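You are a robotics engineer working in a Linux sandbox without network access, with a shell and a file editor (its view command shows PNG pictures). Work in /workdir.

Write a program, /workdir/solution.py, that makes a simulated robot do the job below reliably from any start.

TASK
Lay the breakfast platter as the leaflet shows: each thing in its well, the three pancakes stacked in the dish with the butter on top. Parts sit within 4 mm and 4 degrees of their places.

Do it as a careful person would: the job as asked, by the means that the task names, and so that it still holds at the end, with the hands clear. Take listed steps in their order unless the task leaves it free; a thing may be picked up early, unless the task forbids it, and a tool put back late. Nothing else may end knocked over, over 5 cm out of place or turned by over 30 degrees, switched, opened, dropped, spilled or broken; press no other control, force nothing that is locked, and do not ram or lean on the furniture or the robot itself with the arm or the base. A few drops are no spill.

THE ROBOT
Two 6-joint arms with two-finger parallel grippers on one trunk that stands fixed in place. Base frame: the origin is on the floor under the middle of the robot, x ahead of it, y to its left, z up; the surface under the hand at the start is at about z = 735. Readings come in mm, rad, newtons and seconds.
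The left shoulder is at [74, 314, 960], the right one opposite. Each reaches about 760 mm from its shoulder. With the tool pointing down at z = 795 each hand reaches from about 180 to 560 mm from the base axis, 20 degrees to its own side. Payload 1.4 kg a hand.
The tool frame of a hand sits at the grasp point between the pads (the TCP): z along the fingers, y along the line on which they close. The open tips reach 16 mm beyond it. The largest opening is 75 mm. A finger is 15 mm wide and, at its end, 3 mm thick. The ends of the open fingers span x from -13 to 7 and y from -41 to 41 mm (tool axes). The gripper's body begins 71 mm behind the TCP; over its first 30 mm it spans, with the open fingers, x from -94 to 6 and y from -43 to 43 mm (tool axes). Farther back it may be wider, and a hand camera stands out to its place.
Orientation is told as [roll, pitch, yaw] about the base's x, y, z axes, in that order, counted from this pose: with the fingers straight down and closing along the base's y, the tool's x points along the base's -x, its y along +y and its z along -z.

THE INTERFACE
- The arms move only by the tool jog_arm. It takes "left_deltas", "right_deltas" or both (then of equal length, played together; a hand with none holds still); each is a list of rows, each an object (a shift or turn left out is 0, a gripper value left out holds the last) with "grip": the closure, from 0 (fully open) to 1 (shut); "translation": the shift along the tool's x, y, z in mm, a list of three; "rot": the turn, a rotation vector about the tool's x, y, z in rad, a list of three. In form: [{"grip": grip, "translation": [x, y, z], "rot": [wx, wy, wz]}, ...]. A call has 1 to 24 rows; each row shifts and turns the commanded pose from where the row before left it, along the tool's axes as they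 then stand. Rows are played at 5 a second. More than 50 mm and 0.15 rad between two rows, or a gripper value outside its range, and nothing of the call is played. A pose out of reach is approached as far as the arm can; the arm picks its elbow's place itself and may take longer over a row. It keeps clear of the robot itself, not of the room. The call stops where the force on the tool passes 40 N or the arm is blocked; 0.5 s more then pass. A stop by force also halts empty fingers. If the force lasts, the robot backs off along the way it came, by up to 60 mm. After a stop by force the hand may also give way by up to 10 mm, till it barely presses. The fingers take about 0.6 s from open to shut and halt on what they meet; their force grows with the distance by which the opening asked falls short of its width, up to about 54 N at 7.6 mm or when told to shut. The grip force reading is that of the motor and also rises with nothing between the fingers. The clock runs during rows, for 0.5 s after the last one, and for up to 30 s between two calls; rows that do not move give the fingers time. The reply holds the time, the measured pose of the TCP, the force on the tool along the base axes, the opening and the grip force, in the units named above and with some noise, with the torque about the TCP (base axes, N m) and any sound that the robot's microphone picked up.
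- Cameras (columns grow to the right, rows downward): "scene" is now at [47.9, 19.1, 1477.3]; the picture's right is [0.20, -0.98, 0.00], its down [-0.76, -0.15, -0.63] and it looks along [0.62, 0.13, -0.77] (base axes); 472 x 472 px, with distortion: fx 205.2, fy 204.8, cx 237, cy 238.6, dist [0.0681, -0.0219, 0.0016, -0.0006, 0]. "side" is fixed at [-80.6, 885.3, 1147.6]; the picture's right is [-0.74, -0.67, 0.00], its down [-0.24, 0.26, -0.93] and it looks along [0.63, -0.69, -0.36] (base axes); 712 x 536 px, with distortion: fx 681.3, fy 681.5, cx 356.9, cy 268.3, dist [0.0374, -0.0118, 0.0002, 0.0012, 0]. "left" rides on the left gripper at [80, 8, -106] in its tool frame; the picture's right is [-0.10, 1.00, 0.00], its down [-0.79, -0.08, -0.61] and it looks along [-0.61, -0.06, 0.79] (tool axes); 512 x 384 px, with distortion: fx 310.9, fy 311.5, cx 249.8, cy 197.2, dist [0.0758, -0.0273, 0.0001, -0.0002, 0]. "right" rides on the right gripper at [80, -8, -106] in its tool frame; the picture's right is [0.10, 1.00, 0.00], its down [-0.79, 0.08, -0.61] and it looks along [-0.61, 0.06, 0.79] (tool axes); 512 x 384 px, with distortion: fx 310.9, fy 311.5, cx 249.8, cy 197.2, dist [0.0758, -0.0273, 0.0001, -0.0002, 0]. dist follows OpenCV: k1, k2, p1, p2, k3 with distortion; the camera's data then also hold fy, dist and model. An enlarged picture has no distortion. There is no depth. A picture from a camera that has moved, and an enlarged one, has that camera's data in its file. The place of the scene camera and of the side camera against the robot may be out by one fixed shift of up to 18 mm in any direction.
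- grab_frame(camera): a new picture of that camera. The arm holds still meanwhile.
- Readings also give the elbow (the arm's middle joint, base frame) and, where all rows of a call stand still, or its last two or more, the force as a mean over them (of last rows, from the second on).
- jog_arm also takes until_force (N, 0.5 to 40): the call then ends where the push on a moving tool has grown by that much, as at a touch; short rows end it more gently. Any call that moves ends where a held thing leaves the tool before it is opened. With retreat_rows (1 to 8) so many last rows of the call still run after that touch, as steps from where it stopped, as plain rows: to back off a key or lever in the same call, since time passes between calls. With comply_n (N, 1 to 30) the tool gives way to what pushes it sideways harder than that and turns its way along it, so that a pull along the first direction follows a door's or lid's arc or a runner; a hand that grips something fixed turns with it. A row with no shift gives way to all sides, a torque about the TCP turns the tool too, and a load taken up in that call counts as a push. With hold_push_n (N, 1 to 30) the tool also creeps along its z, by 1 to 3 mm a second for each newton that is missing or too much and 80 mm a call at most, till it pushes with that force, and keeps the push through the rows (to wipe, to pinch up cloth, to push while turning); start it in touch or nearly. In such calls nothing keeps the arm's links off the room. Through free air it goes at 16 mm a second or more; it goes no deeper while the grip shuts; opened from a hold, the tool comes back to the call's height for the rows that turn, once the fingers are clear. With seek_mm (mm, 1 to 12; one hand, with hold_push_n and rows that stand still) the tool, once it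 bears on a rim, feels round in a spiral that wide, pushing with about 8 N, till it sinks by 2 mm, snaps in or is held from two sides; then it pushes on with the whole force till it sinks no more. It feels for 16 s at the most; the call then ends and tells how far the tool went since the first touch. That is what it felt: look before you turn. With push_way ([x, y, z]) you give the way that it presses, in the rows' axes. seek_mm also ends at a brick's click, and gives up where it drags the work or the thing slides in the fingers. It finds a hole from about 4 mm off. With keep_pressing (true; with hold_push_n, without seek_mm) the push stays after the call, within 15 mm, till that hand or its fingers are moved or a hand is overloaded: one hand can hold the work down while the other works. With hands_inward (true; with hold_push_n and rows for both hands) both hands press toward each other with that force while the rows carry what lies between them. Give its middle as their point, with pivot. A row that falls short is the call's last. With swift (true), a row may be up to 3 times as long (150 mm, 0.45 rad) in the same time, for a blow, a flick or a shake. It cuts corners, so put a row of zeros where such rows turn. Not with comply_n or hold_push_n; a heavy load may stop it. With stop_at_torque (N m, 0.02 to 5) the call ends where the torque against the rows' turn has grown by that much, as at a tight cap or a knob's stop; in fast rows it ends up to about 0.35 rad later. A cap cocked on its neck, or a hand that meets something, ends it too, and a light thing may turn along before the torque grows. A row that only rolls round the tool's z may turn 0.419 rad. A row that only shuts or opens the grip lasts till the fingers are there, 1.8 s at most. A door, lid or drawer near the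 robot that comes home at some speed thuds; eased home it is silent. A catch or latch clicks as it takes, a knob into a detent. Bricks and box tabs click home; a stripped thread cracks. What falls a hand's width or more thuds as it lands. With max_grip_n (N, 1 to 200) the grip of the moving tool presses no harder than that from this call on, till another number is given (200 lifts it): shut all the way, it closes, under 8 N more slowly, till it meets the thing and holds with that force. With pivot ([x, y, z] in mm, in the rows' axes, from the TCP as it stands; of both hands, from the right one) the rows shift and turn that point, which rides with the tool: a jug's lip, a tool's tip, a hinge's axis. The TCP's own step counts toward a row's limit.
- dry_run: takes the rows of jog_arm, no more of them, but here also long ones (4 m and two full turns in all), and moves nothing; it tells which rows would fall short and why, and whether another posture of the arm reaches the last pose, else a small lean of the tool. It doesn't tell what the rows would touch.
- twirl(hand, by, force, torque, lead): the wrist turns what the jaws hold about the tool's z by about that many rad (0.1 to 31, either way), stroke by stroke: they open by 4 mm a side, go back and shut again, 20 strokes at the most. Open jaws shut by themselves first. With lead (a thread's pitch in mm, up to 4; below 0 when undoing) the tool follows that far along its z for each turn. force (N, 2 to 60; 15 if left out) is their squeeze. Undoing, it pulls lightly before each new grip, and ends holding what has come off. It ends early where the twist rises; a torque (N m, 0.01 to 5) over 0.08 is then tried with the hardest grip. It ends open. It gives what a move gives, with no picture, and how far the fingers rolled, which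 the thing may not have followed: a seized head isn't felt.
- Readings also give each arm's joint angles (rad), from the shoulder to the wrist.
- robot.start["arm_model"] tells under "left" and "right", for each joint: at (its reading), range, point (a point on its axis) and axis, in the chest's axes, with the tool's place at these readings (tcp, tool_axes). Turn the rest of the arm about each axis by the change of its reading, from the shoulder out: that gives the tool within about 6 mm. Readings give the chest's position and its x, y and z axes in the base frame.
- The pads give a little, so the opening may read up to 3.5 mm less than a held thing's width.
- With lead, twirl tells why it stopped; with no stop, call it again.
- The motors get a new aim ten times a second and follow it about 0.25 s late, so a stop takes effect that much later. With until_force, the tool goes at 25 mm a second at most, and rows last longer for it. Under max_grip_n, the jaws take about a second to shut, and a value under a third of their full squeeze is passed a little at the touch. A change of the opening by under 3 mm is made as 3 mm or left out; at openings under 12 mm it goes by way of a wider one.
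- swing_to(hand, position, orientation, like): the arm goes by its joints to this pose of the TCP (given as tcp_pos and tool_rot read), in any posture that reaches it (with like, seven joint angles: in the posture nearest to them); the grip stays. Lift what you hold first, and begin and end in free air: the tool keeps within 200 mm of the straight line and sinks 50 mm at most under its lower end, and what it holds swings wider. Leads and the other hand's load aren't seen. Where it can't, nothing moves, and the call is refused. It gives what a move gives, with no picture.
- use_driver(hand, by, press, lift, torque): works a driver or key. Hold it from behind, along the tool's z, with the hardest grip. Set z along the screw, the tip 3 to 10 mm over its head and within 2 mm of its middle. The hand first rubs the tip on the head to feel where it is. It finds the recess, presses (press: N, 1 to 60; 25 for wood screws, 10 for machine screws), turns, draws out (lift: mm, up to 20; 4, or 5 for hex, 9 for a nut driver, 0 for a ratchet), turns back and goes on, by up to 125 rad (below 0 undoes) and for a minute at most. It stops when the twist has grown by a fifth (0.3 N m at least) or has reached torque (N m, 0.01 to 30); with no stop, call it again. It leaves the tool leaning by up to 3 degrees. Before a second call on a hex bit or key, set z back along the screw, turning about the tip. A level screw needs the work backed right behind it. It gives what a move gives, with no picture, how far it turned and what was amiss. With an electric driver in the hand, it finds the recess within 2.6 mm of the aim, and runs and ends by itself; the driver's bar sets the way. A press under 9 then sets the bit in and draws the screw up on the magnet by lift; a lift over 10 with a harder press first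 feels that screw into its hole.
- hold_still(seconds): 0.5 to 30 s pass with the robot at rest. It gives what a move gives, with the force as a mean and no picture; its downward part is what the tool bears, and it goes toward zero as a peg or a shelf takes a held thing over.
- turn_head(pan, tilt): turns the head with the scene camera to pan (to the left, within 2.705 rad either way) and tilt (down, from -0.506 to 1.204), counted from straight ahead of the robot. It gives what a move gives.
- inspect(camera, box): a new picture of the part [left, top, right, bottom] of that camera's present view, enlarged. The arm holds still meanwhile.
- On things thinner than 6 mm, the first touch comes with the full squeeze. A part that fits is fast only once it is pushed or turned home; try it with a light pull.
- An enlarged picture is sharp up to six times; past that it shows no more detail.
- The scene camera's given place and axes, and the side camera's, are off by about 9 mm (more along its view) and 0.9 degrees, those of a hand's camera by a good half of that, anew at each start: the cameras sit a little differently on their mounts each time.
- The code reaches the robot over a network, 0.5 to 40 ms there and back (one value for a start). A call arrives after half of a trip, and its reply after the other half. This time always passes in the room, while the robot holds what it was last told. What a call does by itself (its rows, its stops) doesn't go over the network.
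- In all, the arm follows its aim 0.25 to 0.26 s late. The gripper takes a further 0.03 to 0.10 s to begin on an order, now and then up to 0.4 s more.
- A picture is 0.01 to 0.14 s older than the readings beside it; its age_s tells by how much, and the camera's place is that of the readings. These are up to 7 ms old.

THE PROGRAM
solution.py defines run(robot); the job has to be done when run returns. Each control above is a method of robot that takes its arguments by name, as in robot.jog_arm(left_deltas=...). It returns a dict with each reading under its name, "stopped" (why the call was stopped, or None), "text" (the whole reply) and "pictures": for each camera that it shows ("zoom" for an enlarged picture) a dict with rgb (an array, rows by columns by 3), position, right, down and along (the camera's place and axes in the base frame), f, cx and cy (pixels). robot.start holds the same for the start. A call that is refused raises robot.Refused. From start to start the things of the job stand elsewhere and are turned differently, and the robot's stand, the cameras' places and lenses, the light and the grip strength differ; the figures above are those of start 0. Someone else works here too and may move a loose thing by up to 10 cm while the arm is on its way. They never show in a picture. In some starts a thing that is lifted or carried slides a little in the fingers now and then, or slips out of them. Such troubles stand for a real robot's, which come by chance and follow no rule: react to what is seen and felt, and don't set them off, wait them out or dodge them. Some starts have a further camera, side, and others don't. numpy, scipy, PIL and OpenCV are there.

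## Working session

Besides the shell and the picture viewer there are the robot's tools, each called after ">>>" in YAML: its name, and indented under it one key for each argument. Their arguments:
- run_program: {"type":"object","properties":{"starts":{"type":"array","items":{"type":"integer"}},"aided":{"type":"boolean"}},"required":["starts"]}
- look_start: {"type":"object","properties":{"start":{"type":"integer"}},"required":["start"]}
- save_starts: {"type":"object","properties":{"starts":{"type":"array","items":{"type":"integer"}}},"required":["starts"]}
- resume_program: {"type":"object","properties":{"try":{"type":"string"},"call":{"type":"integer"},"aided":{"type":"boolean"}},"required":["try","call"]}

Start 0 reads:
time: 0.0
left_tcp_pos: [221.9, 502.5, 1014.9]
left_tool_rot: [0.005, 0.005, 0.016]
left_contact_force: [0.2, 0.5, 0.9]
left_ft_torque: [0.0, 0.02, -0.02]
left_opening: 75.0
left_finger_force: 0.1
left_joint angles: [-0.775, 0.072, 0.0, 1.614, 1.456, 1.578, -0.759]
left_elbow: [88.0, 327.0, 1223.0]
right_tcp_pos: [293.3, -414.6, 947.6]
right_tool_rot: [0.003, 0.022, -0.014]
right_contact_force: [0.4, 1.1, 0.3]
right_ft_torque: [0.02, 0.01, -0.03]
right_opening: 75.0
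right_finger_force: 0.1
right_joint angles: [-0.391, 0.136, 0.0, 1.813, 1.215, 1.576, -0.375]
right_elbow: [112.0, -320.8, 1221.9]
chest position: [-0.1, -0.2, 959.8]
chest axes: [[1.0, 0.0, 0.0], [0.0, 1.0, 0.0], [0.0, 0.0, 1.0]]
head pan, tilt: [0.201, 0.887]
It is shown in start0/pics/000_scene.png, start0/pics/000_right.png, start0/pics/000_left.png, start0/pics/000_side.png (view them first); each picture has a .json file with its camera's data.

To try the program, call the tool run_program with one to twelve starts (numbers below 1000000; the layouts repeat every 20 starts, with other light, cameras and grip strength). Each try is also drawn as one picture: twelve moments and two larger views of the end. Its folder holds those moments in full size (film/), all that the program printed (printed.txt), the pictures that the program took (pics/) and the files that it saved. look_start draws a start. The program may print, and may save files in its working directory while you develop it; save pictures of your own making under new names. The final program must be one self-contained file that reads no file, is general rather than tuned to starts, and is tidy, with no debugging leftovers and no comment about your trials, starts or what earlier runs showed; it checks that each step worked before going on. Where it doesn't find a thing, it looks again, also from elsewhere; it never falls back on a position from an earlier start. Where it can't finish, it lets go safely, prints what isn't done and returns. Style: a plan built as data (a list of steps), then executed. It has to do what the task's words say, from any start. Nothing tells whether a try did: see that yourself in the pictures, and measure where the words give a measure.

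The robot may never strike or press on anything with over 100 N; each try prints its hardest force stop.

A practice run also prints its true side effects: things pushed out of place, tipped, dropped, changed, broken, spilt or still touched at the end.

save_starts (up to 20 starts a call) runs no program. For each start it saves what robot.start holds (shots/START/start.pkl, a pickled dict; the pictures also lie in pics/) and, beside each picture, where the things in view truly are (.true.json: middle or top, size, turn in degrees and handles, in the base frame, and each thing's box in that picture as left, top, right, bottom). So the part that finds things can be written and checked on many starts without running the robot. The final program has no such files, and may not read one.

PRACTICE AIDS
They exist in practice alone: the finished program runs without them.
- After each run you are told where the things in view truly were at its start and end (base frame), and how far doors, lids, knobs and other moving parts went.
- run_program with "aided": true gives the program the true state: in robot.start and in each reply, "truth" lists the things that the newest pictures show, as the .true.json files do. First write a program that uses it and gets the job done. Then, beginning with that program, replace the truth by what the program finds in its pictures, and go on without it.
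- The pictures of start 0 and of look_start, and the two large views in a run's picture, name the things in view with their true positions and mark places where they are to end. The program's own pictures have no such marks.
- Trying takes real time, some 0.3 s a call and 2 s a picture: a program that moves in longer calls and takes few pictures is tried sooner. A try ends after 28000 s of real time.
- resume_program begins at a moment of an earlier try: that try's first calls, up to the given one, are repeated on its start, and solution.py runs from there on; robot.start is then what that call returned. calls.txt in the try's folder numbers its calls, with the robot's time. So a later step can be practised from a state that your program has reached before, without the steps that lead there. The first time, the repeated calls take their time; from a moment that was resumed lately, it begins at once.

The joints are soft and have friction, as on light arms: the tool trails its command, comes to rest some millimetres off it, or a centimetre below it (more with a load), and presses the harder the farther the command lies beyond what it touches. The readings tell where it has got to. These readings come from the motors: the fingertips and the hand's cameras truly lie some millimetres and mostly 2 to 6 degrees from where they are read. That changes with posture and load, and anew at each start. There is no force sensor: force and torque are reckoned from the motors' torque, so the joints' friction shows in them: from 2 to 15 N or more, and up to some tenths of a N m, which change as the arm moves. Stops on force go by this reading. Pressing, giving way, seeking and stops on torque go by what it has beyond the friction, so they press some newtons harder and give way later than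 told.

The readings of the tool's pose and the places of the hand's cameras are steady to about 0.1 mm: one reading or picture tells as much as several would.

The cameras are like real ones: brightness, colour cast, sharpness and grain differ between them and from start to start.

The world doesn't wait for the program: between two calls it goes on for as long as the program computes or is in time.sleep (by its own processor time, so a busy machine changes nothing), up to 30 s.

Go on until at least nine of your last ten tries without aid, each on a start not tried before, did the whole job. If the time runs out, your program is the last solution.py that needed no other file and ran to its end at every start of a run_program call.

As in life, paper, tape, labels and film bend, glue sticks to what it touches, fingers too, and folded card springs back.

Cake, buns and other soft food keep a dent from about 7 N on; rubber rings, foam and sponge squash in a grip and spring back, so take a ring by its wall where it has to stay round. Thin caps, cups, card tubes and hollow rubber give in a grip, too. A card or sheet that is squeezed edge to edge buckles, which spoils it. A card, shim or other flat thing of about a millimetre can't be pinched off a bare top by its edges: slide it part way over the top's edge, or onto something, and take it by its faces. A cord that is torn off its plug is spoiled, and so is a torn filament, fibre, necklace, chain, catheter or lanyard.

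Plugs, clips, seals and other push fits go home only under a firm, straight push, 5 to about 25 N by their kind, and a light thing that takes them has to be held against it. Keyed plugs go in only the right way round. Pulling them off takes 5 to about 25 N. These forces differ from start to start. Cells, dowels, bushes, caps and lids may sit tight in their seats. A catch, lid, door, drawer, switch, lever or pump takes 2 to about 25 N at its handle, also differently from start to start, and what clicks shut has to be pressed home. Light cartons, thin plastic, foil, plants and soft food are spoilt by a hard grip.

```bash
cd /workdir; ls -laR . | head -50; for f in start0/pics/*.json; do echo $f; cat $f; echo; done; nproc; free -g; python3 -V; pip list 2>/dev/null
```

```text
.:
total 16
drwxr-xr-x  4 agent agent 4096 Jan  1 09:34 .
drwxr-xr-x 22 root  root  4096 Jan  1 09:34 ..
drwxr-xr-x  2 agent agent 4096 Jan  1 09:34 pics
drwxr-xr-x  3 agent agent 4096 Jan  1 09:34 start0

./pics:
total 8
drwxr-xr-x 2 agent agent 4096 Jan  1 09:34 .
drwxr-xr-x 4 agent agent 4096 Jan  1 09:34 ..

./start0:
total 12
drwxr-xr-x 3 agent agent 4096 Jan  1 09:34 .
drwxr-xr-x 4 agent agent 4096 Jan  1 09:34 ..
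drwxr-xr-x 2 agent agent 4096 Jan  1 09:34 pics

./start0/pics:
total 1452
drwxr-xr-x 2 agent agent   4096 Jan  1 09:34 .
drwxr-xr-x 3 agent agent   4096 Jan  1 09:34 ..
-rw-r--r-- 1 agent agent    276 Jan  1  1970 000_left.json
-rw-r--r-- 1 agent agent 243882 Jan  1  1970 000_left.png
-rw-r--r-- 1 agent agent    274 Jan  1  1970 000_right.json
-rw-r--r-- 1 agent agent 299829 Jan  1  1970 000_right.png
-rw-r--r-- 1 agent agent    270 Jan  1  1970 000_scene.json
-rw-r--r-- 1 agent agent 326743 Jan  1  1970 000_scene.png
-rw-r--r-- 1 agent agent    274 Jan  1  1970 000_side.json
-rw-r--r-- 1 agent agent 583679 Jan  1  1970 000_side.png
start0/pics/000_left.json
{"position": [141.6, 508.3, 1121.7], "right": [0.0809, 0.9967, 0.0069], "down": [0.7908, -0.0685, 0.6082], "along": [0.6067, -0.0438, -0.7937], "f": 310.9, "cx": 249.8, "cy": 197.2, "fy": 311.5, "dist": [0.0758, -0.0273, 0.0001, -0.0002, 0], "model": "radial", "age_s": 0.037}
start0/pics/000_right.json
{"position": [216.1, -421.0, 1056.7], "right": [-0.084, 0.9965, 0.0068], "down": [0.8013, 0.0635, 0.595], "along": [0.5924, 0.0554, -0.8037], "f": 310.9, "cx": 249.8, "cy": 197.2, "fy": 311.5, "dist": [0.0758, -0.0273, 0.0001, -0.0002, 0], "model": "radial", "age_s": 0.052}
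start0/pics/000_scene.json
{"position": [47.9, 19.1, 1477.3], "right": [0.2, -0.9798, 0.0], "down": [-0.7588, -0.1549, -0.6326], "along": [0.6198, 0.1265, -0.7745], "f": 205.2, "cx": 237.0, "cy": 238.6, "fy": 204.8, "dist": [0.0681, -0.0219, 0.0016, -0.0006, 0], "model": "radial", "age_s": 0.029}
start0/pics/000_side.json
{"position": [-80.6, 885.3, 1147.6], "right": [-0.7379, -0.6749, 0.0], "down": [-0.2403, 0.2628, -0.9344], "along": [0.6307, -0.6895, -0.3561], "f": 681.3, "cx": 356.9, "cy": 268.3, "fy": 681.5, "dist": [0.0374, -0.0118, 0.0002, 0.0012, 0], "model": "radial", "age_s": 0.04}
2
               total        used        free      shared  buff/cache   available
Mem:               3           0           3           0           0           3
Swap:              0           0           0
Python 3.13.15
```

View /workdir/start0/pics/000_scene.png

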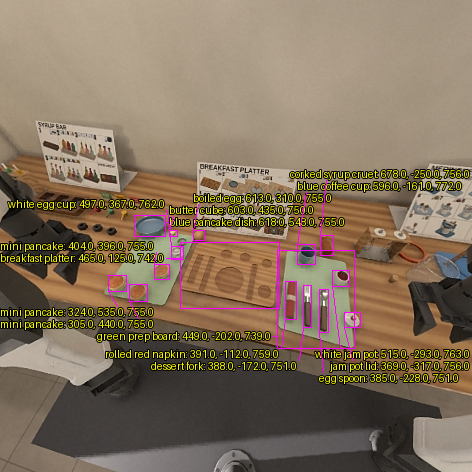

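View /workdir/start0/pics/000_right.png

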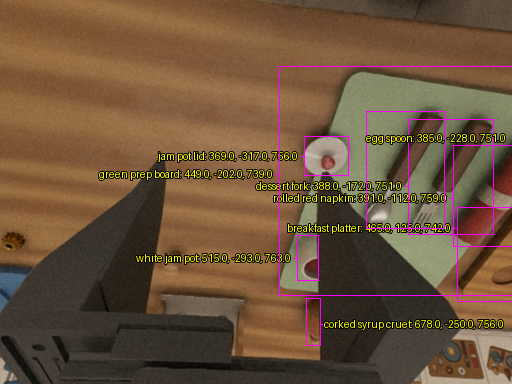

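View /workdir/start0/pics/000_left.png

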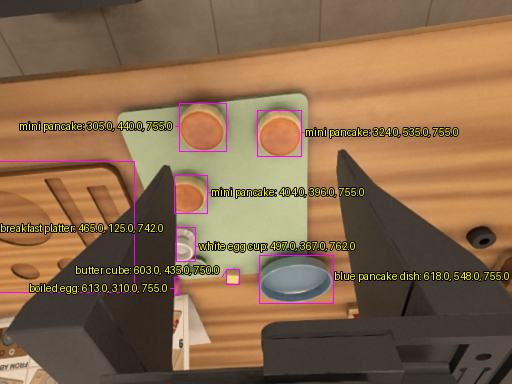

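View /workdir/start0/pics/000_side.png

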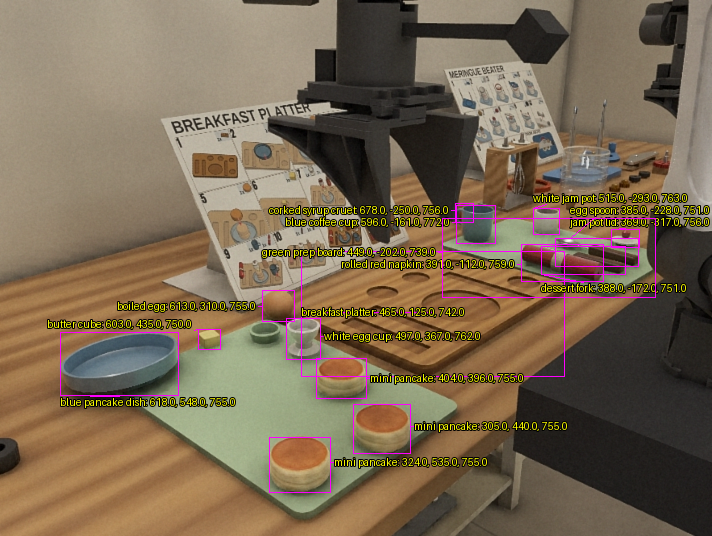

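>>> save_starts:
  starts: [0,1,2,3,4,5,6,7,8,9,10,11,12,13,14,15,16,17,18,19]

```text
shots/0: start.pkl, pics/000_scene.true.json, pics/000_right.true.json, pics/000_left.true.json, pics/000_side.true.json
shots/1: start.pkl, pics/000_scene.true.json, pics/000_right.true.json, pics/000_left.true.json, pics/000_side.true.json
shots/2: start.pkl, pics/000_scene.true.json, pics/000_right.true.json, pics/000_left.true.json, pics/000_side.true.json
shots/3: start.pkl, pics/000_scene.true.json, pics/000_right.true.json, pics/000_left.true.json, pics/000_side.true.json
shots/4: start.pkl, pics/000_scene.true.json, pics/000_right.true.json, pics/000_left.true.json, pics/000_side.true.json
shots/5: start.pkl, pics/000_scene.true.json, pics/000_right.true.json, pics/000_left.true.json, pics/000_side.true.json
shots/6: start.pkl, pics/000_scene.true.json, pics/000_right.true.json, pics/000_left.true.json, pics/000_side.true.json
shots/7: start.pkl, pics/000_scene.true.json, pics/000_right.true.json, pics/000_left.true.json, pics/000_side.true.json
shots/8: start.pkl, pics/000_scene.true.json, pics/000_right.true.json, pics/000_left.true.json, pics/000_side.true.json
shots/9: start.pkl, pics/000_scene.true.json, pics/000_right.true.json, pics/000_left.true.json, pics/000_side.true.json
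shots/10: start.pkl, pics/000_scene.true.json, pics/000_right.true.json, pics/000_left.true.json, pics/000_side.true.json
shots/11: start.pkl, pics/000_scene.true.json, pics/000_right.true.json, pics/000_left.true.json, pics/000_side.true.json
shots/12: start.pkl, pics/000_scene.true.json, pics/000_right.true.json, pics/000_left.true.json, pics/000_side.true.json
shots/13: start.pkl, pics/000_scene.true.json, pics/000_right.true.json, pics/000_left.true.json, pics/000_side.true.json
shots/14: start.pkl, pics/000_scene.true.json, pics/000_right.true.json, pics/000_left.true.json, pics/000_side.true.json
shots/15: start.pkl, pics/000_scene.true.json, pics/000_right.true.json, pics/000_left.true.json, pics/000_side.true.json
shots/16: start.pkl, pics/000_scene.true.json, pics/000_right.true.json, pics/000_left.true.json, pics/000_side.true.json
shots/17: start.pkl, pics/000_scene.true.json, pics/000_right.true.json, pics/000_left.true.json, pics/000_side.true.json
shots/18: start.pkl, pics/000_scene.true.json, pics/000_right.true.json, pics/000_left.true.json, pics/000_side.true.json
shots/19: start.pkl, pics/000_scene.true.json, pics/000_right.true.json, pics/000_left.true.json, pics/000_side.true.json
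```

```bash
cd /workdir; ls -R shots | head -40; cat shots/0/pics/*scene.true.json; python3 -c "import cv2, scipy, numpy, PIL; print(cv2.__version__, scipy.__version__, numpy.__version__, PIL.__version__)"; python3 -c "import matplotlib" ; python3 -c "import sklearn"; python3 -c "import torch"; which gcc g++ cc
```

```text
shots:
0
1
10
11
12
13
14
15
16
17
18
19
2
3
4
5
6
7
8
9

shots/0:
pics
start.pkl

shots/0/pics:
000_left.json
000_left.png
000_left.true.json
000_right.json
000_right.png
000_right.true.json
000_scene.json
000_scene.png
000_scene.true.json
000_side.json
000_side.png
000_side.true.json

{"time_s": 0.0, "things": [{"name": "breakfast platter", "centre": [465.0, 125.0, 742.0], "size": [360.0, 230.0, 15.0], "yaw": -90.0, "tilt": 0, "foot_top_z": [735.0, 750.0], "box": [180, 242, 279, 308]}, {"name": "blue pancake dish", "centre": [618.0, 548.0, 755.0], "size": [132.0, 132.0, 27.0], "yaw": -99.0, "tilt": 8, "foot_top_z": [732.0, 779.0], "box": [134, 215, 165, 236]}, {"name": "mini pancake", "centre": [324.0, 535.0, 755.0], "size": [55.0, 55.0, 24.0], "yaw": -53.0, "tilt": 0, "foot_top_z": [743.0, 767.0], "box": [108, 275, 126, 291]}, {"name": "mini pancake", "centre": [404.0, 396.0, 755.0], "size": [55.0, 55.0, 24.0], "yaw": 53.0, "tilt": 0, "foot_top_z": [743.0, 767.0], "box": [154, 264, 169, 279]}, {"name": "mini pancake", "centre": [305.0, 440.0, 755.0], "size": [55.0, 55.0, 24.0], "yaw": -10.0, "tilt": 0, "foot_top_z": [743.0, 767.0], "box": [129, 284, 147, 301]}, {"name": "butter cube", "centre": [603.0, 435.0, 750.0], "size": [22.0, 22.0, 15.0], "yaw": 167.0, "tilt": 0, "foot_top_z": [743.0, 758.0], "box": [169, 230, 177, 236]}, {"name": "white egg cup", "centre": [497.0, 367.0, 762.0], "size": [42.0, 42.0, 38.0], "yaw": 127.0, "tilt": 0, "foot_top_z":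 [743.0, 781.0], "box": [171, 246, 183, 259]}, {"name": "boiled egg", "centre": [613.0, 310.0, 755.0], "size": [43.0, 43.0, 54.0], "yaw": 69.0, "tilt": 100, "foot_top_z": [721.0, 790.0], "box": [193, 230, 204, 240]}, {"name": "blue coffee cup", "centre": [596.0, -161.0, 772.0], "size": [79.0, 59.0, 59.0], "yaw": 1.0, "tilt": 0, "foot_top_z": [743.0, 802.0], "box": [297, 244, 315, 264]}, {"name": "corked syrup cruet", "centre": [678.0, -250.0, 756.0], "size": [42.0, 42.0, 90.0], "yaw": 97.0, "tilt": 90, "foot_top_z": [733.0, 779.0], "box": [320, 235, 333, 255]}, {"name": "white jam pot", "centre": [515.0, -293.0, 763.0], "size": [46.0, 46.0, 40.0], "yaw": -93.0, "tilt": 0, "foot_top_z": [743.0, 783.0], "box": [332, 270, 349, 286]}, {"name": "jam pot lid", "centre": [369.0, -317.0, 756.0], "size": [48.0, 48.0, 27.0], "yaw": -123.0, "tilt": 0, "foot_top_z": [743.0, 770.0], "box": [344, 312, 360, 327]}, {"name": "rolled red napkin", "centre": [391.0, -112.0, 759.0], "size": [32.0, 130.0, 32.0], "yaw": -93.0, "tilt": 0, "foot_top_z": [743.0, 775.0], "box": [285, 281, 296, 319]}, {"name": "dessert fork", "centre": [388.0, -172.0, 751.0], "size": [20.0, 152.0, 16.0], "yaw": -91.0, "tilt": 0, "foot_top_z": [743.0, 759.0], "box": [303, 285, 311, 327]}, {"name": "egg spoon", "centre": [385.0, -228.0, 751.0], "size": [28.0, 152.0, 16.0], "yaw": -95.0, "tilt": 0, "foot_top_z": [743.0, 759.0], "box": [319, 289, 328, 332]}, {"name": "green prep board", "centre": [449.0, -202.0, 739.0], "size": [240.0, 330.0, 8.0], "yaw": -93.0, "tilt": 0, "foot_top_z": [735.0, 743.0], "box": [277, 250, 354, 348]}]}4.12.0 1.16.1 2.3.5 12.3.0Traceback (most recent call last):
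  File "<string>", line 1, in <module>
    import matplotlib
ModuleNotFoundError: No module named 'matplotlib'
Traceback (most recent call last):
  File "<string>", line 1, in <module>
    import sklearn
ModuleNotFoundError: No module named 'sklearn'
Traceback (most recent call last):
  File "<string>", line 1, in <module>
    import torch
ModuleNotFoundError: No module named 'torch'
which: no gcc in (/usr/local/sbin:/usr/local/bin:/usr/sbin:/usr/bin:/sbin:/bin)
which: no g++ in (/usr/local/sbin:/usr/local/bin:/usr/sbin:/usr/bin:/sbin:/bin)
which: no cc in (/usr/local/sbin:/usr/local/bin:/usr/sbin:/usr/bin:/sbin:/bin)
```

```bash
cd /workdir; cat > tools_list.py <<'E'
import json,glob,pickle
for s in range(20):
    seen={}
    things=[]
    for f in sorted(glob.glob(f'shots/{s}/pics/*.true.json')):
        for t in json.load(open(f))['things']:
            k=(t['name'],tuple(t['centre']))
            if k not in seen:
                seen[k]=1; things.append(t)
    print('==',s)
    for t in sorted(things,key=lambda t:t['name']):
        print('  ',t['name'],t['centre'],t['size'],t['yaw'],t['tilt'],{k:v for k,v in t.items() if k not in('name','centre','size','yaw','tilt','box','foot_top_z')})
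E
python3 tools_list.py | head -130; python3 -c "
import pickle
d=pickle.load(open('shots/0/start.pkl','rb'))
for k,v in d.items():
    if k!='pictures': print(k,repr(v))
for k,v in d['pictures'].items(): print(k,{a:(b if a!='rgb' else b.shape) for a,b in v.items()})
"
```

```text
== 0
   blue coffee cup [596.0, -161.0, 772.0] [79.0, 59.0, 59.0] 1.0 0 {}
   blue pancake dish [618.0, 548.0, 755.0] [132.0, 132.0, 27.0] -99.0 8 {}
   boiled egg [613.0, 310.0, 755.0] [43.0, 43.0, 54.0] 69.0 100 {}
   breakfast platter [465.0, 125.0, 742.0] [360.0, 230.0, 15.0] -90.0 0 {}
   butter cube [603.0, 435.0, 750.0] [22.0, 22.0, 15.0] 167.0 0 {}
   corked syrup cruet [678.0, -250.0, 756.0] [42.0, 42.0, 90.0] 97.0 90 {}
   dessert fork [388.0, -172.0, 751.0] [20.0, 152.0, 16.0] -91.0 0 {}
   egg spoon [385.0, -228.0, 751.0] [28.0, 152.0, 16.0] -95.0 0 {}
   green prep board [449.0, -202.0, 739.0] [240.0, 330.0, 8.0] -93.0 0 {}
   jam pot lid [369.0, -317.0, 756.0] [48.0, 48.0, 27.0] -123.0 0 {}
   mini pancake [324.0, 535.0, 755.0] [55.0, 55.0, 24.0] -53.0 0 {}
   mini pancake [404.0, 396.0, 755.0] [55.0, 55.0, 24.0] 53.0 0 {}
   mini pancake [305.0, 440.0, 755.0] [55.0, 55.0, 24.0] -10.0 0 {}
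   rolled red napkin [391.0, -112.0, 759.0] [32.0, 130.0, 32.0] -93.0 0 {}
   white egg cup [497.0, 367.0, 762.0] [42.0, 42.0, 38.0] 127.0 0 {}
   white jam pot [515.0, -293.0, 763.0] [46.0, 46.0, 40.0] -93.0 0 {}
== 1
   blue coffee cup [515.0, -236.0, 772.0] [79.0, 59.0, 59.0] -122.0 0 {}
   blue pancake dish [497.0, 385.0, 756.0] [132.0, 132.0, 27.0] -48.0 0 {}
   boiled egg [340.0, 221.0, 763.0] [43.0, 43.0, 54.0] 46.0 42 {}
   breakfast platter [415.0, 25.0, 742.0] [360.0, 230.0, 15.0] -90.0 0 {}
   butter cube [246.0, 271.0, 750.0] [22.0, 22.0, 15.0] 105.0 0 {}
   corked syrup cruet [390.0, -387.0, 788.0] [42.0, 42.0, 90.0] 31.0 0 {}
   dessert fork [339.0, -266.0, 751.0] [20.0, 152.0, 16.0] -90.0 0 {}
   egg spoon [337.0, -322.0, 751.0] [28.0, 152.0, 16.0] -94.0 0 {}
   green prep board [400.0, -296.0, 739.0] [240.0, 330.0, 8.0] -92.0 0 {}
   jam pot lid [322.0, -392.0, 756.0] [48.0, 48.0, 27.0] 85.0 0 {}
   mini pancake [347.0, 433.0, 755.0] [55.0, 55.0, 24.0] -93.0 0 {}
   mini pancake [336.0, 341.0, 755.0] [55.0, 55.0, 24.0] -23.0 0 {}
   mini pancake [261.0, 487.0, 754.0] [55.0, 55.0, 24.0] -85.0 20 {}
   rolled red napkin [341.0, -206.0, 759.0] [32.0, 130.0, 32.0] -92.0 0 {}
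   white egg cup [431.0, 250.0, 762.0] [42.0, 42.0, 38.0] 62.0 0 {}
   white jam pot [547.0, -414.0, 763.0] [46.0, 46.0, 40.0] -60.0 0 {}
== 2
   blue coffee cup [511.0, -196.0, 772.0] [79.0, 59.0, 59.0] 175.0 0 {}
   blue pancake dish [489.0, 510.0, 756.0] [132.0, 132.0, 27.0] 67.0 0 {}
   boiled egg [580.0, 197.0, 755.0] [43.0, 43.0, 54.0] -79.0 109 {}
   breakfast platter [413.0, 66.0, 742.0] [360.0, 230.0, 15.0] -90.0 0 {}
   butter cube [270.0, 368.0, 750.0] [22.0, 22.0, 15.0] -80.0 0 {}
   corked syrup cruet [469.0, -281.0, 788.0] [42.0, 42.0, 90.0] -21.0 0 {}
   dessert fork [327.0, -227.0, 751.0] [20.0, 152.0, 16.0] -88.0 0 {}
   egg spoon [327.0, -283.0, 751.0] [28.0, 152.0, 16.0] -92.0 0 {}
   green prep board [395.0, 403.0, 746.0] [240.0, 330.0, 22.0] -90.0 0 {}
   jam pot lid [304.0, -361.0, 756.0] [48.0, 48.0, 27.0] -66.0 0 {}
   mini pancake [357.0, 477.0, 755.0] [55.0, 55.0, 24.0] -90.0 0 {}
   mini pancake [350.0, 385.0, 755.0] [55.0, 55.0, 24.0] -20.0 0 {}
   mini pancake [261.0, 503.0, 755.0] [55.0, 55.0, 24.0] 27.0 0 {}
   rolled red napkin [297.0, -175.0, 759.0] [32.0, 130.0, 32.0] -94.0 0 {}
   white egg cup [458.0, 344.0, 762.0] [42.0, 42.0, 38.0] -178.0 0 {}
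   white jam pot [542.0, -358.0, 763.0] [46.0, 46.0, 40.0] 86.0 0 {}
== 3
   blue coffee cup [557.0, -186.0, 772.0] [79.0, 59.0, 59.0] -117.0 0 {}
   blue pancake dish [562.0, 459.0, 756.0] [132.0, 132.0, 27.0] 156.0 0 {}
   boiled egg [296.0, 266.0, 755.0] [43.0, 43.0, 54.0] -94.0 98 {}
   breakfast platter [465.0, 75.0, 742.0] [360.0, 230.0, 15.0] -90.0 0 {}
   butter cube [270.0, 347.0, 747.0] [22.0, 22.0, 15.0] -100.0 26 {}
   corked syrup cruet [499.0, -284.0, 788.0] [42.0, 42.0, 90.0] -177.0 0 {}
   dessert fork [384.0, -230.0, 751.0] [20.0, 152.0, 16.0] -85.0 0 {}
   egg spoon [386.0, -286.0, 751.0] [28.0, 152.0, 16.0] -89.0 0 {}
   jam pot lid [363.0, -361.0, 756.0] [48.0, 48.0, 27.0] 126.0 0 {}
   mini pancake [409.0, 492.0, 755.0] [55.0, 55.0, 24.0] 91.0 0 {}
   mini pancake [380.0, 339.0, 755.0] [55.0, 55.0, 24.0] 163.0 0 {}
   mini pancake [301.0, 503.0, 755.0] [55.0, 55.0, 24.0] 152.0 0 {}
   rolled red napkin [381.0, -170.0, 759.0] [32.0, 130.0, 32.0] -87.0 0 {}
   white egg cup [501.0, 301.0, 762.0] [42.0, 42.0, 38.0] -13.0 0 {}
   white jam pot [591.0, -350.0, 763.0] [46.0, 46.0, 40.0] -43.0 0 {}
   wooden crank knob [560.0, -540.0, 753.0] [25.0, 25.0, 36.0] -90.0 0 {}
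== 4
   blue coffee cup [454.0, -164.0, 772.0] [79.0, 59.0, 59.0] -21.0 0 {}
   blue pancake dish [433.0, 445.0, 756.0] [132.0, 132.0, 27.0] -90.0 0 {}
   boiled egg [299.0, 272.0, 767.0] [43.0, 43.0, 54.0] 45.0 5 {}
   breakfast platter [365.0, 75.0, 742.0] [360.0, 230.0, 15.0] -90.0 0 {}
   butter cube [195.0, 308.0, 750.0] [22.0, 22.0, 15.0] -170.0 0 {}
   corked syrup cruet [580.0, -318.0, 756.0] [42.0, 42.0, 90.0] -79.0 90 {}
   dessert fork [274.0, -234.0, 751.0] [20.0, 152.0, 16.0] -85.0 0 {}
   egg spoon [211.0, -399.0, 751.0] [28.0, 152.0, 16.0] 176.0 0 {}
   green prep board [338.0, -259.0, 739.0] [240.0, 330.0, 8.0] -87.0 0 {}
   jam pot lid [309.0, -307.0, 756.0] [48.0, 48.0, 27.0] 40.0 0 {}
   mini pancake [311.0, 506.0, 755.0] [55.0, 55.0, 24.0] 139.0 0 {}
   mini pancake [300.0, 385.0, 755.0] [55.0, 55.0, 24.0] -20.0 0 {}
   mini pancake [198.0, 413.0, 755.0] [55.0, 55.0, 24.0] -3.0 0 {}
   rolled red napkin [306.0, -175.0, 759.0] [32.0, 130.0, 32.0] -98.0 0 {}
   white egg cup [380.0, 305.0, 762.0] [42.0, 42.0, 38.0] -102.0 0 {}
   white jam pot [404.0, -386.0, 761.0] [46.0, 46.0, 40.0] -141.0 18 {}
== 5
   blue coffee cup [615.0, -246.0, 772.0] [79.0, 59.0, 59.0] -157.0 0 {}
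   blue pancake dish [644.0, 439.0, 756.0] [132.0, 132.0, 27.0] -55.0 0 {}
   boiled egg [375.0, 215.0, 762.0] [43.0, 43.0, 54.0] -36.0 0 {}
   breakfast platter [515.0, 25.0, 742.0] [360.0, 230.0, 15.0] -90.0 0 {}
   butter cube [321.0, 398.0, 747.0] [22.0, 22.0, 15.0] 91.0 28 {}
   corked syrup cruet [718.0, -431.0, 756.0] [42.0, 42.0, 90.0] 91.0 90 {}
   dessert fork [456.0, -270.0, 751.0] [20.0, 152.0, 16.0] 78.0 0 {}
   egg spoon [340.0, -364.0, 751.0] [28.0, 152.0, 16.0] 173.0 0 {}
   green prep board [488.0, -300.0, 739.0] [240.0, 330.0, 8.0] -89.0 0 {}
   jam pot lid [447.0, -412.0, 756.0] [48.0, 48.0, 27.0] -11.0 0 {}
   mini pancake [345.0, 310.0, 755.0] [55.0, 55.0, 24.0] -172.0 0 {}
   mini pancake [567.0, 245.0, 755.0] [55.0, 55.0, 24.0] -91.0 0 {}
   mini pancake [381.0, 440.0, 755.0] [55.0, 55.0, 24.0] -166.0 0 {}
   rolled red napkin [425.0, -213.0, 759.0] [32.0, 130.0, 32.0] -89.0 0 {}
   white egg cup [484.0, 250.0, 762.0] [42.0, 42.0, 38.0] 180.0 0 {}
   white jam pot [551.0, -341.0, 763.0] [46.0, 46.0, 40.0] -140.0 0 {}
== 6
   blue coffee cup [600.0, -291.0, 772.0] [79.0, 59.0, 59.0] 16.0 0 {}
   blue pancake dish [601.0, 408.0, 756.0] [132.0, 132.0, 27.0] 72.0 0 {}
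   boiled egg [562.0, 219.0, 774.0] [43.0, 43.0, 54.0] -93.0 0 {}
   breakfast platter [465.0, -25.0, 742.0] [360.0, 230.0, 15.0] -90.0 0 {}
   butter cube [485.0, 366.0, 750.0] [22.0, 22.0, 15.0] 164.0 0 {}
   corked syrup cruet [567.0, -373.0, 788.0] [42.0, 42.0, 90.0] -90.0 0 {}
   dessert fork [429.0, -299.0, 751.0] [20.0, 152.0, 16.0] 87.0 0 {}
   egg spoon [383.0, -381.0, 751.0] [28.0, 152.0, 16.0] -92.0 0 {}
   green prep board [448.0, 303.0, 746.0] [240.0, 330.0, 22.0] -93.0 0 {}
   jam pot lid [393.0, -454.0, 756.0] [48.0, 48.0, 27.0] -25.0 0 {}
   mini pancake [414.0, 379.0, 755.0] [55.0, 55.0, 24.0] -93.0 0 {}
   mini pancake [400.0, 246.0, 755.0] [55.0, 55.0, 24.0] 88.0 0 {}
   mini pancake [295.0, 219.0, 755.0] [55.0, 55.0, 24.0] 85.0 0 {}
   rolled red napkin [399.0, -242.0, 759.0] [32.0, 130.0, 32.0] 92.0 0 {}
   white egg cup [476.0, 217.0, 762.0] [42.0, 42.0, 38.0] -93.0 0 {}
   white jam pot [546.0, -450.0, 763.0] [46.0, 46.0, 40.0] 120.0 0 {}
== 7
   blue coffee cup [472.0, -213.0, 772.0] [79.0, 59.0, 59.0] -85.0 0 {}
   blue pancake dish [459.0, 502.0, 756.0] [132.0, 132.0, 27.0] 63.0 0 {}
   boiled egg [486.0, 265.0, 758.0] [43.0, 43.0, 54.0] 165.0 71 {}
   breakfast platter [365.0, 75.0, 742.0] [360.0, 230.0, 15.0] -90.0 0 {}
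   butter cube [183.0, 286.0, 747.0] [22.0, 22.0, 15.0] -173.0 21 {}
   corked syrup cruet [446.0, -371.0, 788.0] [42.0, 42.0, 90.0] 130.0 0 {}
   dessert fork [291.0, -221.0, 751.0] [20.0, 152.0, 16.0] -91.0 0 {}
   egg spoon [238.0, -319.0, 751.0] [28.0, 152.0, 16.0] 24.0 0 {}
   jam pot lid [342.0, -377.0, 755.0] [48.0, 48.0, 27.0] -116.0 27 {}
   mini pancake [316.0, 481.0, 755.0] [55.0, 55.0, 24.0] -90.0 0 {}
stopped None
text 'time: 0.0\nleft_tcp_pos: [221.9, 502.5, 1014.9]\nleft_tool_rot: [0.005, 0.005, 0.016]\nleft_contact_force: [0.2, 0.5, 0.9]\nleft_ft_torque: [0.0, 0.02, -0.02]\nleft_opening: 75.0\nleft_finger_force: 0.1\nleft_joint angles: [-0.775, 0.072, 0.0, 1.614, 1.456, 1.578, -0.759]\nleft_elbow: [88.0, 327.0, 1223.0]\nright_tcp_pos: [293.3, -414.6, 947.6]\nright_tool_rot: [0.003, 0.022, -0.014]\nright_contact_force: [0.4, 1.1, 0.3]\nright_ft_torque: [0.02, 0.01, -0.03]\nright_opening: 75.0\nright_finger_force: 0.1\nright_joint angles: [-0.391, 0.136, 0.0, 1.813, 1.215, 1.576, -0.375]\nright_elbow: [112.0, -320.8, 1221.9]\nchest position: [-0.1, -0.2, 959.8]\nchest axes: [[1.0, 0.0, 0.0], [0.0, 1.0, 0.0], [0.0, 0.0, 1.0]]\nhead pan, tilt: [0.201, 0.887]'
time 0.0
left_tcp_pos [221.9, 502.5, 1014.9]
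left_tool_rot [0.005, 0.005, 0.016]
left_contact_force [0.2, 0.5, 0.9]
left_ft_torque [0.0, 0.02, -0.02]
left_opening 75.0
left_finger_force 0.1
left_joint angles [-0.775, 0.072, 0.0, 1.614, 1.456, 1.578, -0.759]
left_elbow [88.0, 327.0, 1223.0]
right_tcp_pos [293.3, -414.6, 947.6]
right_tool_rot [0.003, 0.022, -0.014]
right_contact_force [0.4, 1.1, 0.3]
right_ft_torque [0.02, 0.01, -0.03]
right_opening 75.0
right_finger_force 0.1
right_joint angles [-0.391, 0.136, 0.0, 1.813, 1.215, 1.576, -0.375]
right_elbow [112.0, -320.8, 1221.9]
chest position [-0.1, -0.2, 959.8]
chest axes [[1.0, 0.0, 0.0], [0.0, 1.0, 0.0], [0.0, 0.0, 1.0]]
head pan, tilt [0.201, 0.887]
arm_model {'left': {'at': [-0.77493, 0.07156, 0.0, 1.61391, 1.4556, 1.57795, -0.75957], 'range': [[-2.58309, 3.01942], [-1.53589, 2.05949], [0.0, 0.0], [0.03491, 3.05433], [-1.53589, 1.53589], [0.03491, 3.10669], [-2.05949, 2.05949]], 'point': [[60.0, 300.0, -40.9], [74.3, 314.0, 0.0], [74.3, 314.0, 0.0], [87.8, 327.2, 263.3], [266.6, 502.3, 294.9], [294.8, 530.0, 220.9], [266.4, 502.5, 185.6]], 'axis': [[0.0, 0.0, -1.0], [-0.6997, 0.7145, 0.0], [0.0, 0.0, 0.0], [-0.6997, 0.7145, 0.0], [-0.6997, 0.7145, 0.0], [0.7145, 0.6997, 0.0005], [0.0047, -0.0055, 1.0]], 'slides': [False, False, False, False, False, False, False], 'tcp': [221.8, 502.6, 54.8], 'tool_axes': [[-0.9999, -0.0154, 0.0046], [-0.0154, 0.9999, 0.0055], [-0.0047, 0.0055, -1.0]]}, 'right': {'at': [-0.39043, 0.13631, 0.0, 1.81252, 1.2151, 1.57621, -0.37559], 'range': [[-2.58309, 3.01942], [-1.53589, 2.05949], [0.0, 0.0], [0.03491, 3.05433], [-1.53589, 1.53589], [0.03491, 3.10669], [-2.05949, 2.05949]], 'point': [[60.0, -300.0, -40.9], [78.5, -307.6, 0.0], [78.5, -307.6, 0.0], [111.7, -321.2, 261.6], [342.7, -416.3, 226.9], [377.7, -430.7, 152.0], [340.4, -415.6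, 117.6]], 'axis': [[0.0, 0.0, 1.0], [0.3805, 0.9248, 0.0], [0.0, 0.0, 0.0], [0.3805, 0.9248, 0.0], [0.3805, 0.9248, 0.0], [-0.9245, 0.3804, 0.0223], [-0.0227, 0.0035, -0.9997]], 'slides': [False, False, False, False, False, False, False], 'tcp': [293.4, -414.5, -12.3], 'tool_axes': [[-0.9996, 0.0146, 0.0228], [0.0147, 0.9999, 0.0032], [-0.0227, 0.0035, -0.9997]]}}
scene {'position': array([  47.9,   19.1, 1477.3]), 'right': array([ 0.2   , -0.9798,  0.    ]), 'down': array([-0.7588, -0.1549, -0.6326]), 'along': array([ 0.6198,  0.1265, -0.7745]), 'f': 205.2, 'cx': 237.0, 'cy': 238.6, 'fy': 204.8, 'dist': array([ 0.0681, -0.0219,  0.0016, -0.0006,  0.    ]), 'model': 'radial', 'age_s': 0.029, 'rgb': (472, 472, 3)}
right {'position': array([ 216.1, -421. , 1056.7]), 'right': array([-0.084 ,  0.9965,  0.0068]), 'down': array([0.8013, 0.0635, 0.595 ]), 'along': array([ 0.5924,  0.0554, -0.8037]), 'f': 310.9, 'cx': 249.8, 'cy': 197.2, 'fy': 311.5, 'dist': array([ 0.0758, -0.0273,  0.0001, -0.0002,  0.    ]), 'model': 'radial', 'age_s': 0.052, 'rgb': (384, 512, 3)}
left {'position': array([ 141.6,  508.3, 1121.7]), 'right': array([0.0809, 0.9967, 0.0069]), 'down': array([ 0.7908, -0.0685,  0.6082]), 'along': array([ 0.6067, -0.0438, -0.7937]), 'f': 310.9, 'cx': 249.8, 'cy': 197.2, 'fy': 311.5, 'dist': array([ 0.0758, -0.0273,  0.0001, -0.0002,  0.    ]), 'model': 'radial', 'age_s': 0.037, 'rgb': (384, 512, 3)}
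side {'position': array([ -80.6,  885.3, 1147.6]), 'right': array([-0.7379, -0.6749,  0.    ]), 'down': array([-0.2403,  0.2628, -0.9344]), 'along': array([ 0.6307, -0.6895, -0.3561]), 'f': 681.3, 'cx': 356.9, 'cy': 268.3, 'fy': 681.5, 'dist': array([ 0.0374, -0.0118,  0.0002,  0.0012,  0.    ]), 'model': 'radial', 'age_s': 0.04, 'rgb': (536, 712, 3)}
```

```bash
cd /workdir; python3 -c "
import cv2,numpy as np
ims=[cv2.imread(f'shots/{s}/pics/000_scene.png') for s in range(20)]
print([i.shape for i in ims])
for j in range(2):
    t=[cv2.resize(i[130:380,40:440],None,fx=1.25,fy=1.25,interpolation=cv2.INTER_CUBIC) for i in ims[j*10:j*10+10]]+[np.zeros((312,500,3),np.uint8)]*2
    t=[x[:312,:500] for x in t]
    cv2.imwrite(f'pics/ov{j}.png',np.vstack([np.hstack(t[r*3:r*3+3]) for r in range(4)]))
"
```

```text
[(472, 472, 3), (472, 472, 3), (472, 472, 3), (472, 472, 3), (472, 472, 3), (472, 472, 3), (472, 472, 3), (472, 472, 3), (472, 472, 3), (472, 472, 3), (472, 472, 3), (472, 472, 3), (472, 472, 3), (472, 472, 3), (472, 472, 3), (472, 472, 3), (472, 472, 3), (472, 472, 3), (472, 472, 3), (472, 472, 3)]
```

View /workdir/pics/ov0.png

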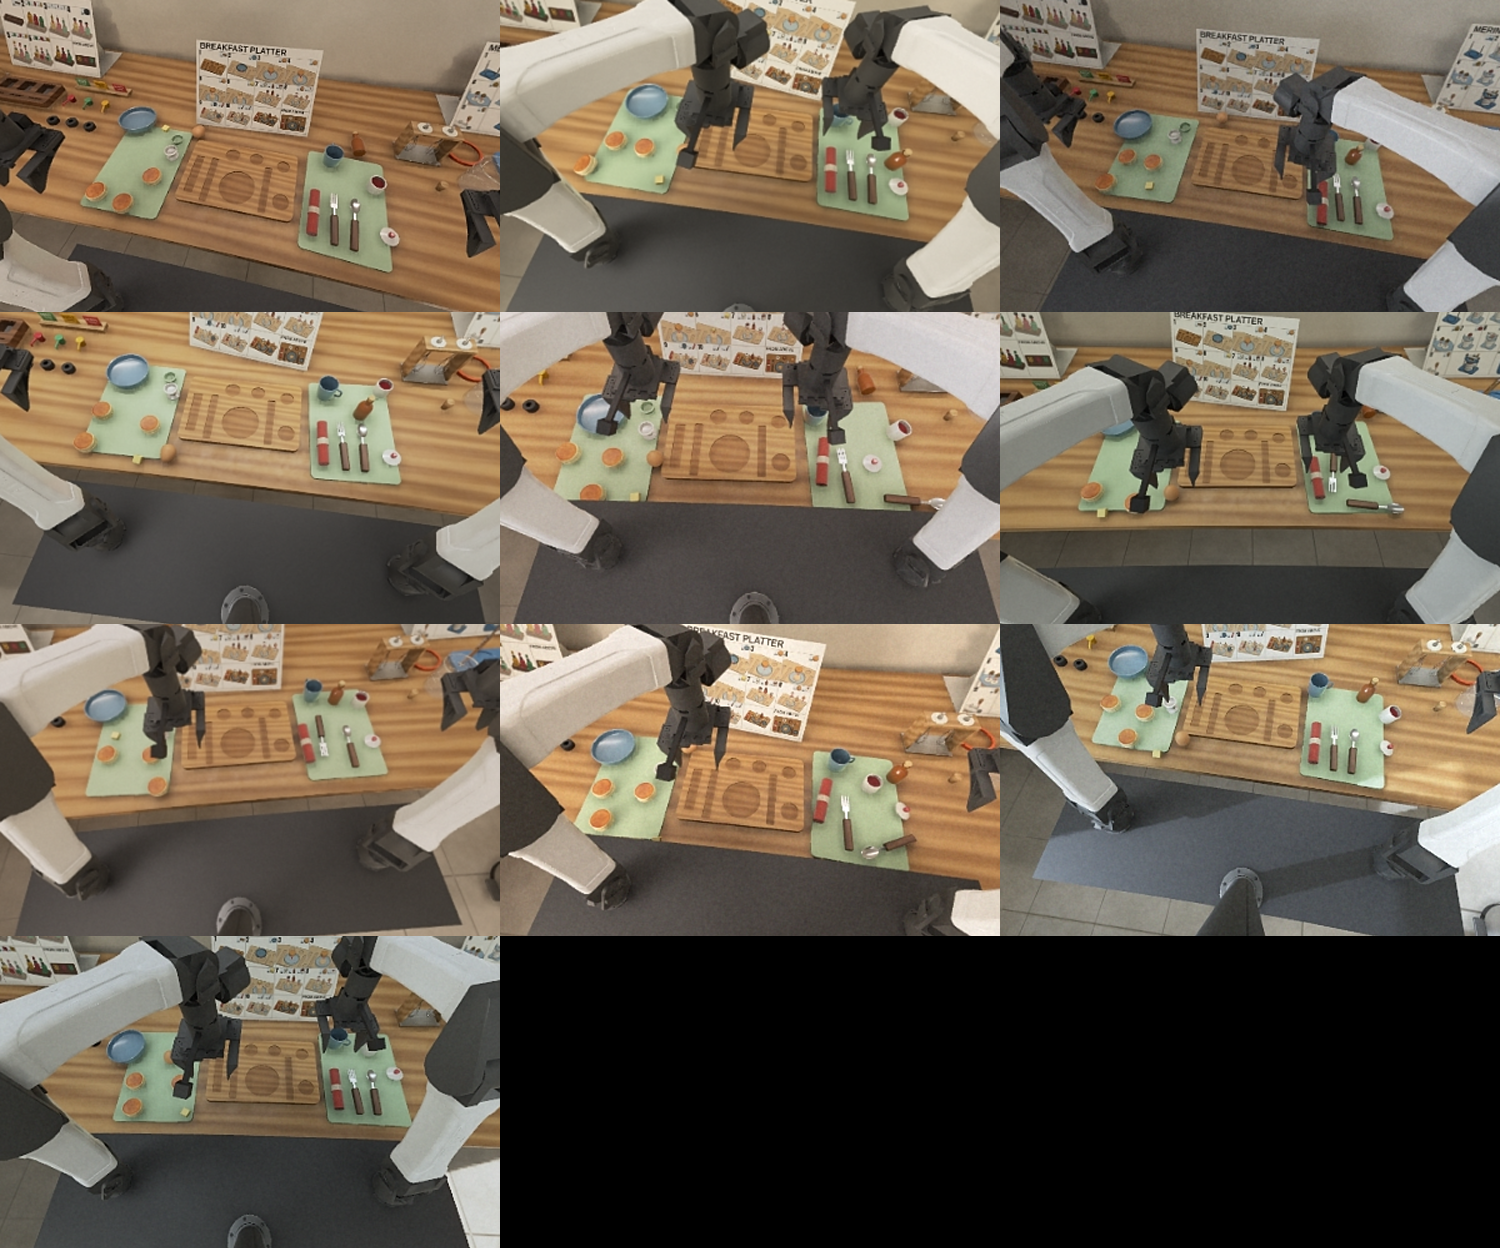

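View /workdir/pics/ov1.png

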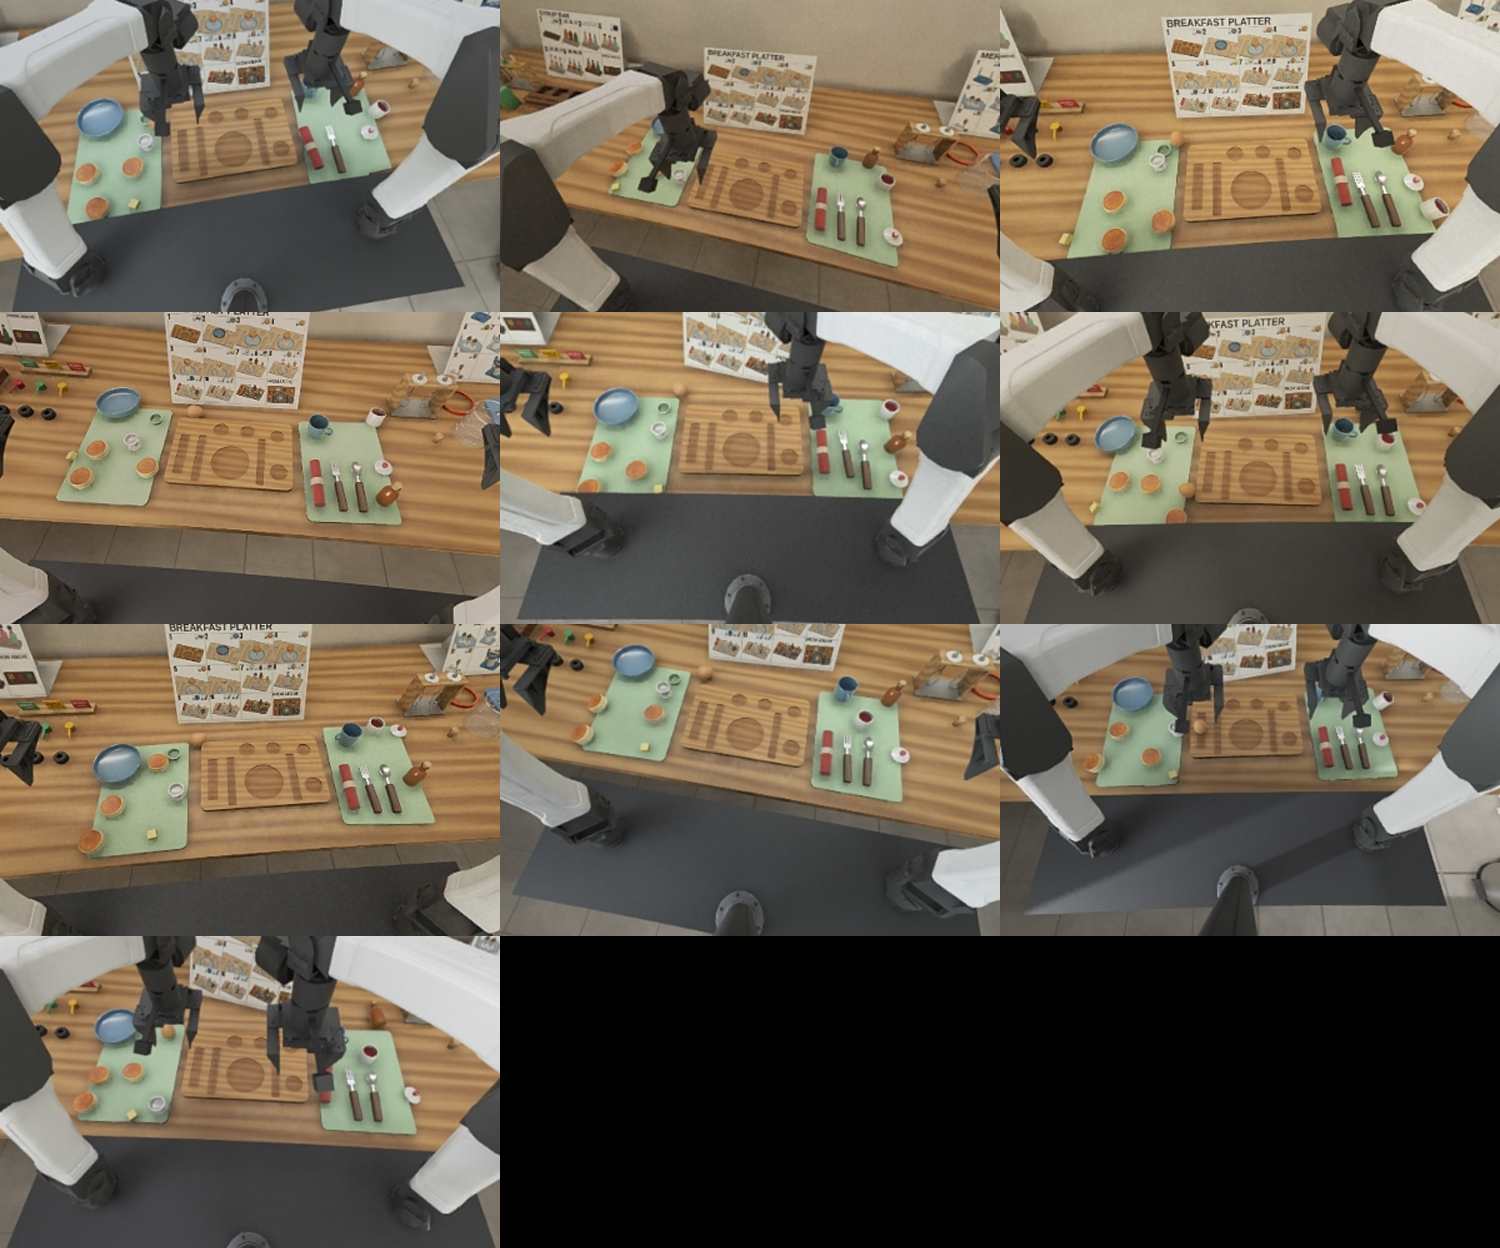

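```bash
cd /workdir; cat > solution.py <<'E'
import cv2, numpy as np, pickle
def save(name, r):
    for k, p in r['pictures'].items():
        cv2.imwrite(f'{name}_{k}.png', p['rgb'][..., ::-1])
        print(name, k, {a: (b if a != 'rgb' else b.shape) for a, b in p.items()})
def run(robot):
    r = robot.inspect(camera='scene', box=[190, 155, 305, 245]); save('leaf', r)
    print(r['text'])
    r = robot.inspect(camera='scene', box=[195, 160, 250, 205]); save('leafa', r)
    r = robot.inspect(camera='scene', box=[245, 160, 300, 205]); save('leafb', r)
    r = robot.inspect(camera='scene', box=[195, 195, 250, 240]); save('leafc', r)
    r = robot.inspect(camera='scene', box=[245, 195, 300, 240]); save('leafd', r)
    r = robot.inspect(camera='scene', box=[175, 230, 285, 315]); save('plat', r)
    r = robot.inspect(camera='scene', box=[95, 205, 215, 315]); save('lb', r)
    r = robot.inspect(camera='scene', box=[265, 225, 375, 350]); save('rb', r)
    r = robot.inspect(camera='side', box=[160, 90, 420, 310]); save('sleaf', r)
E
```

```text
(no output)
```

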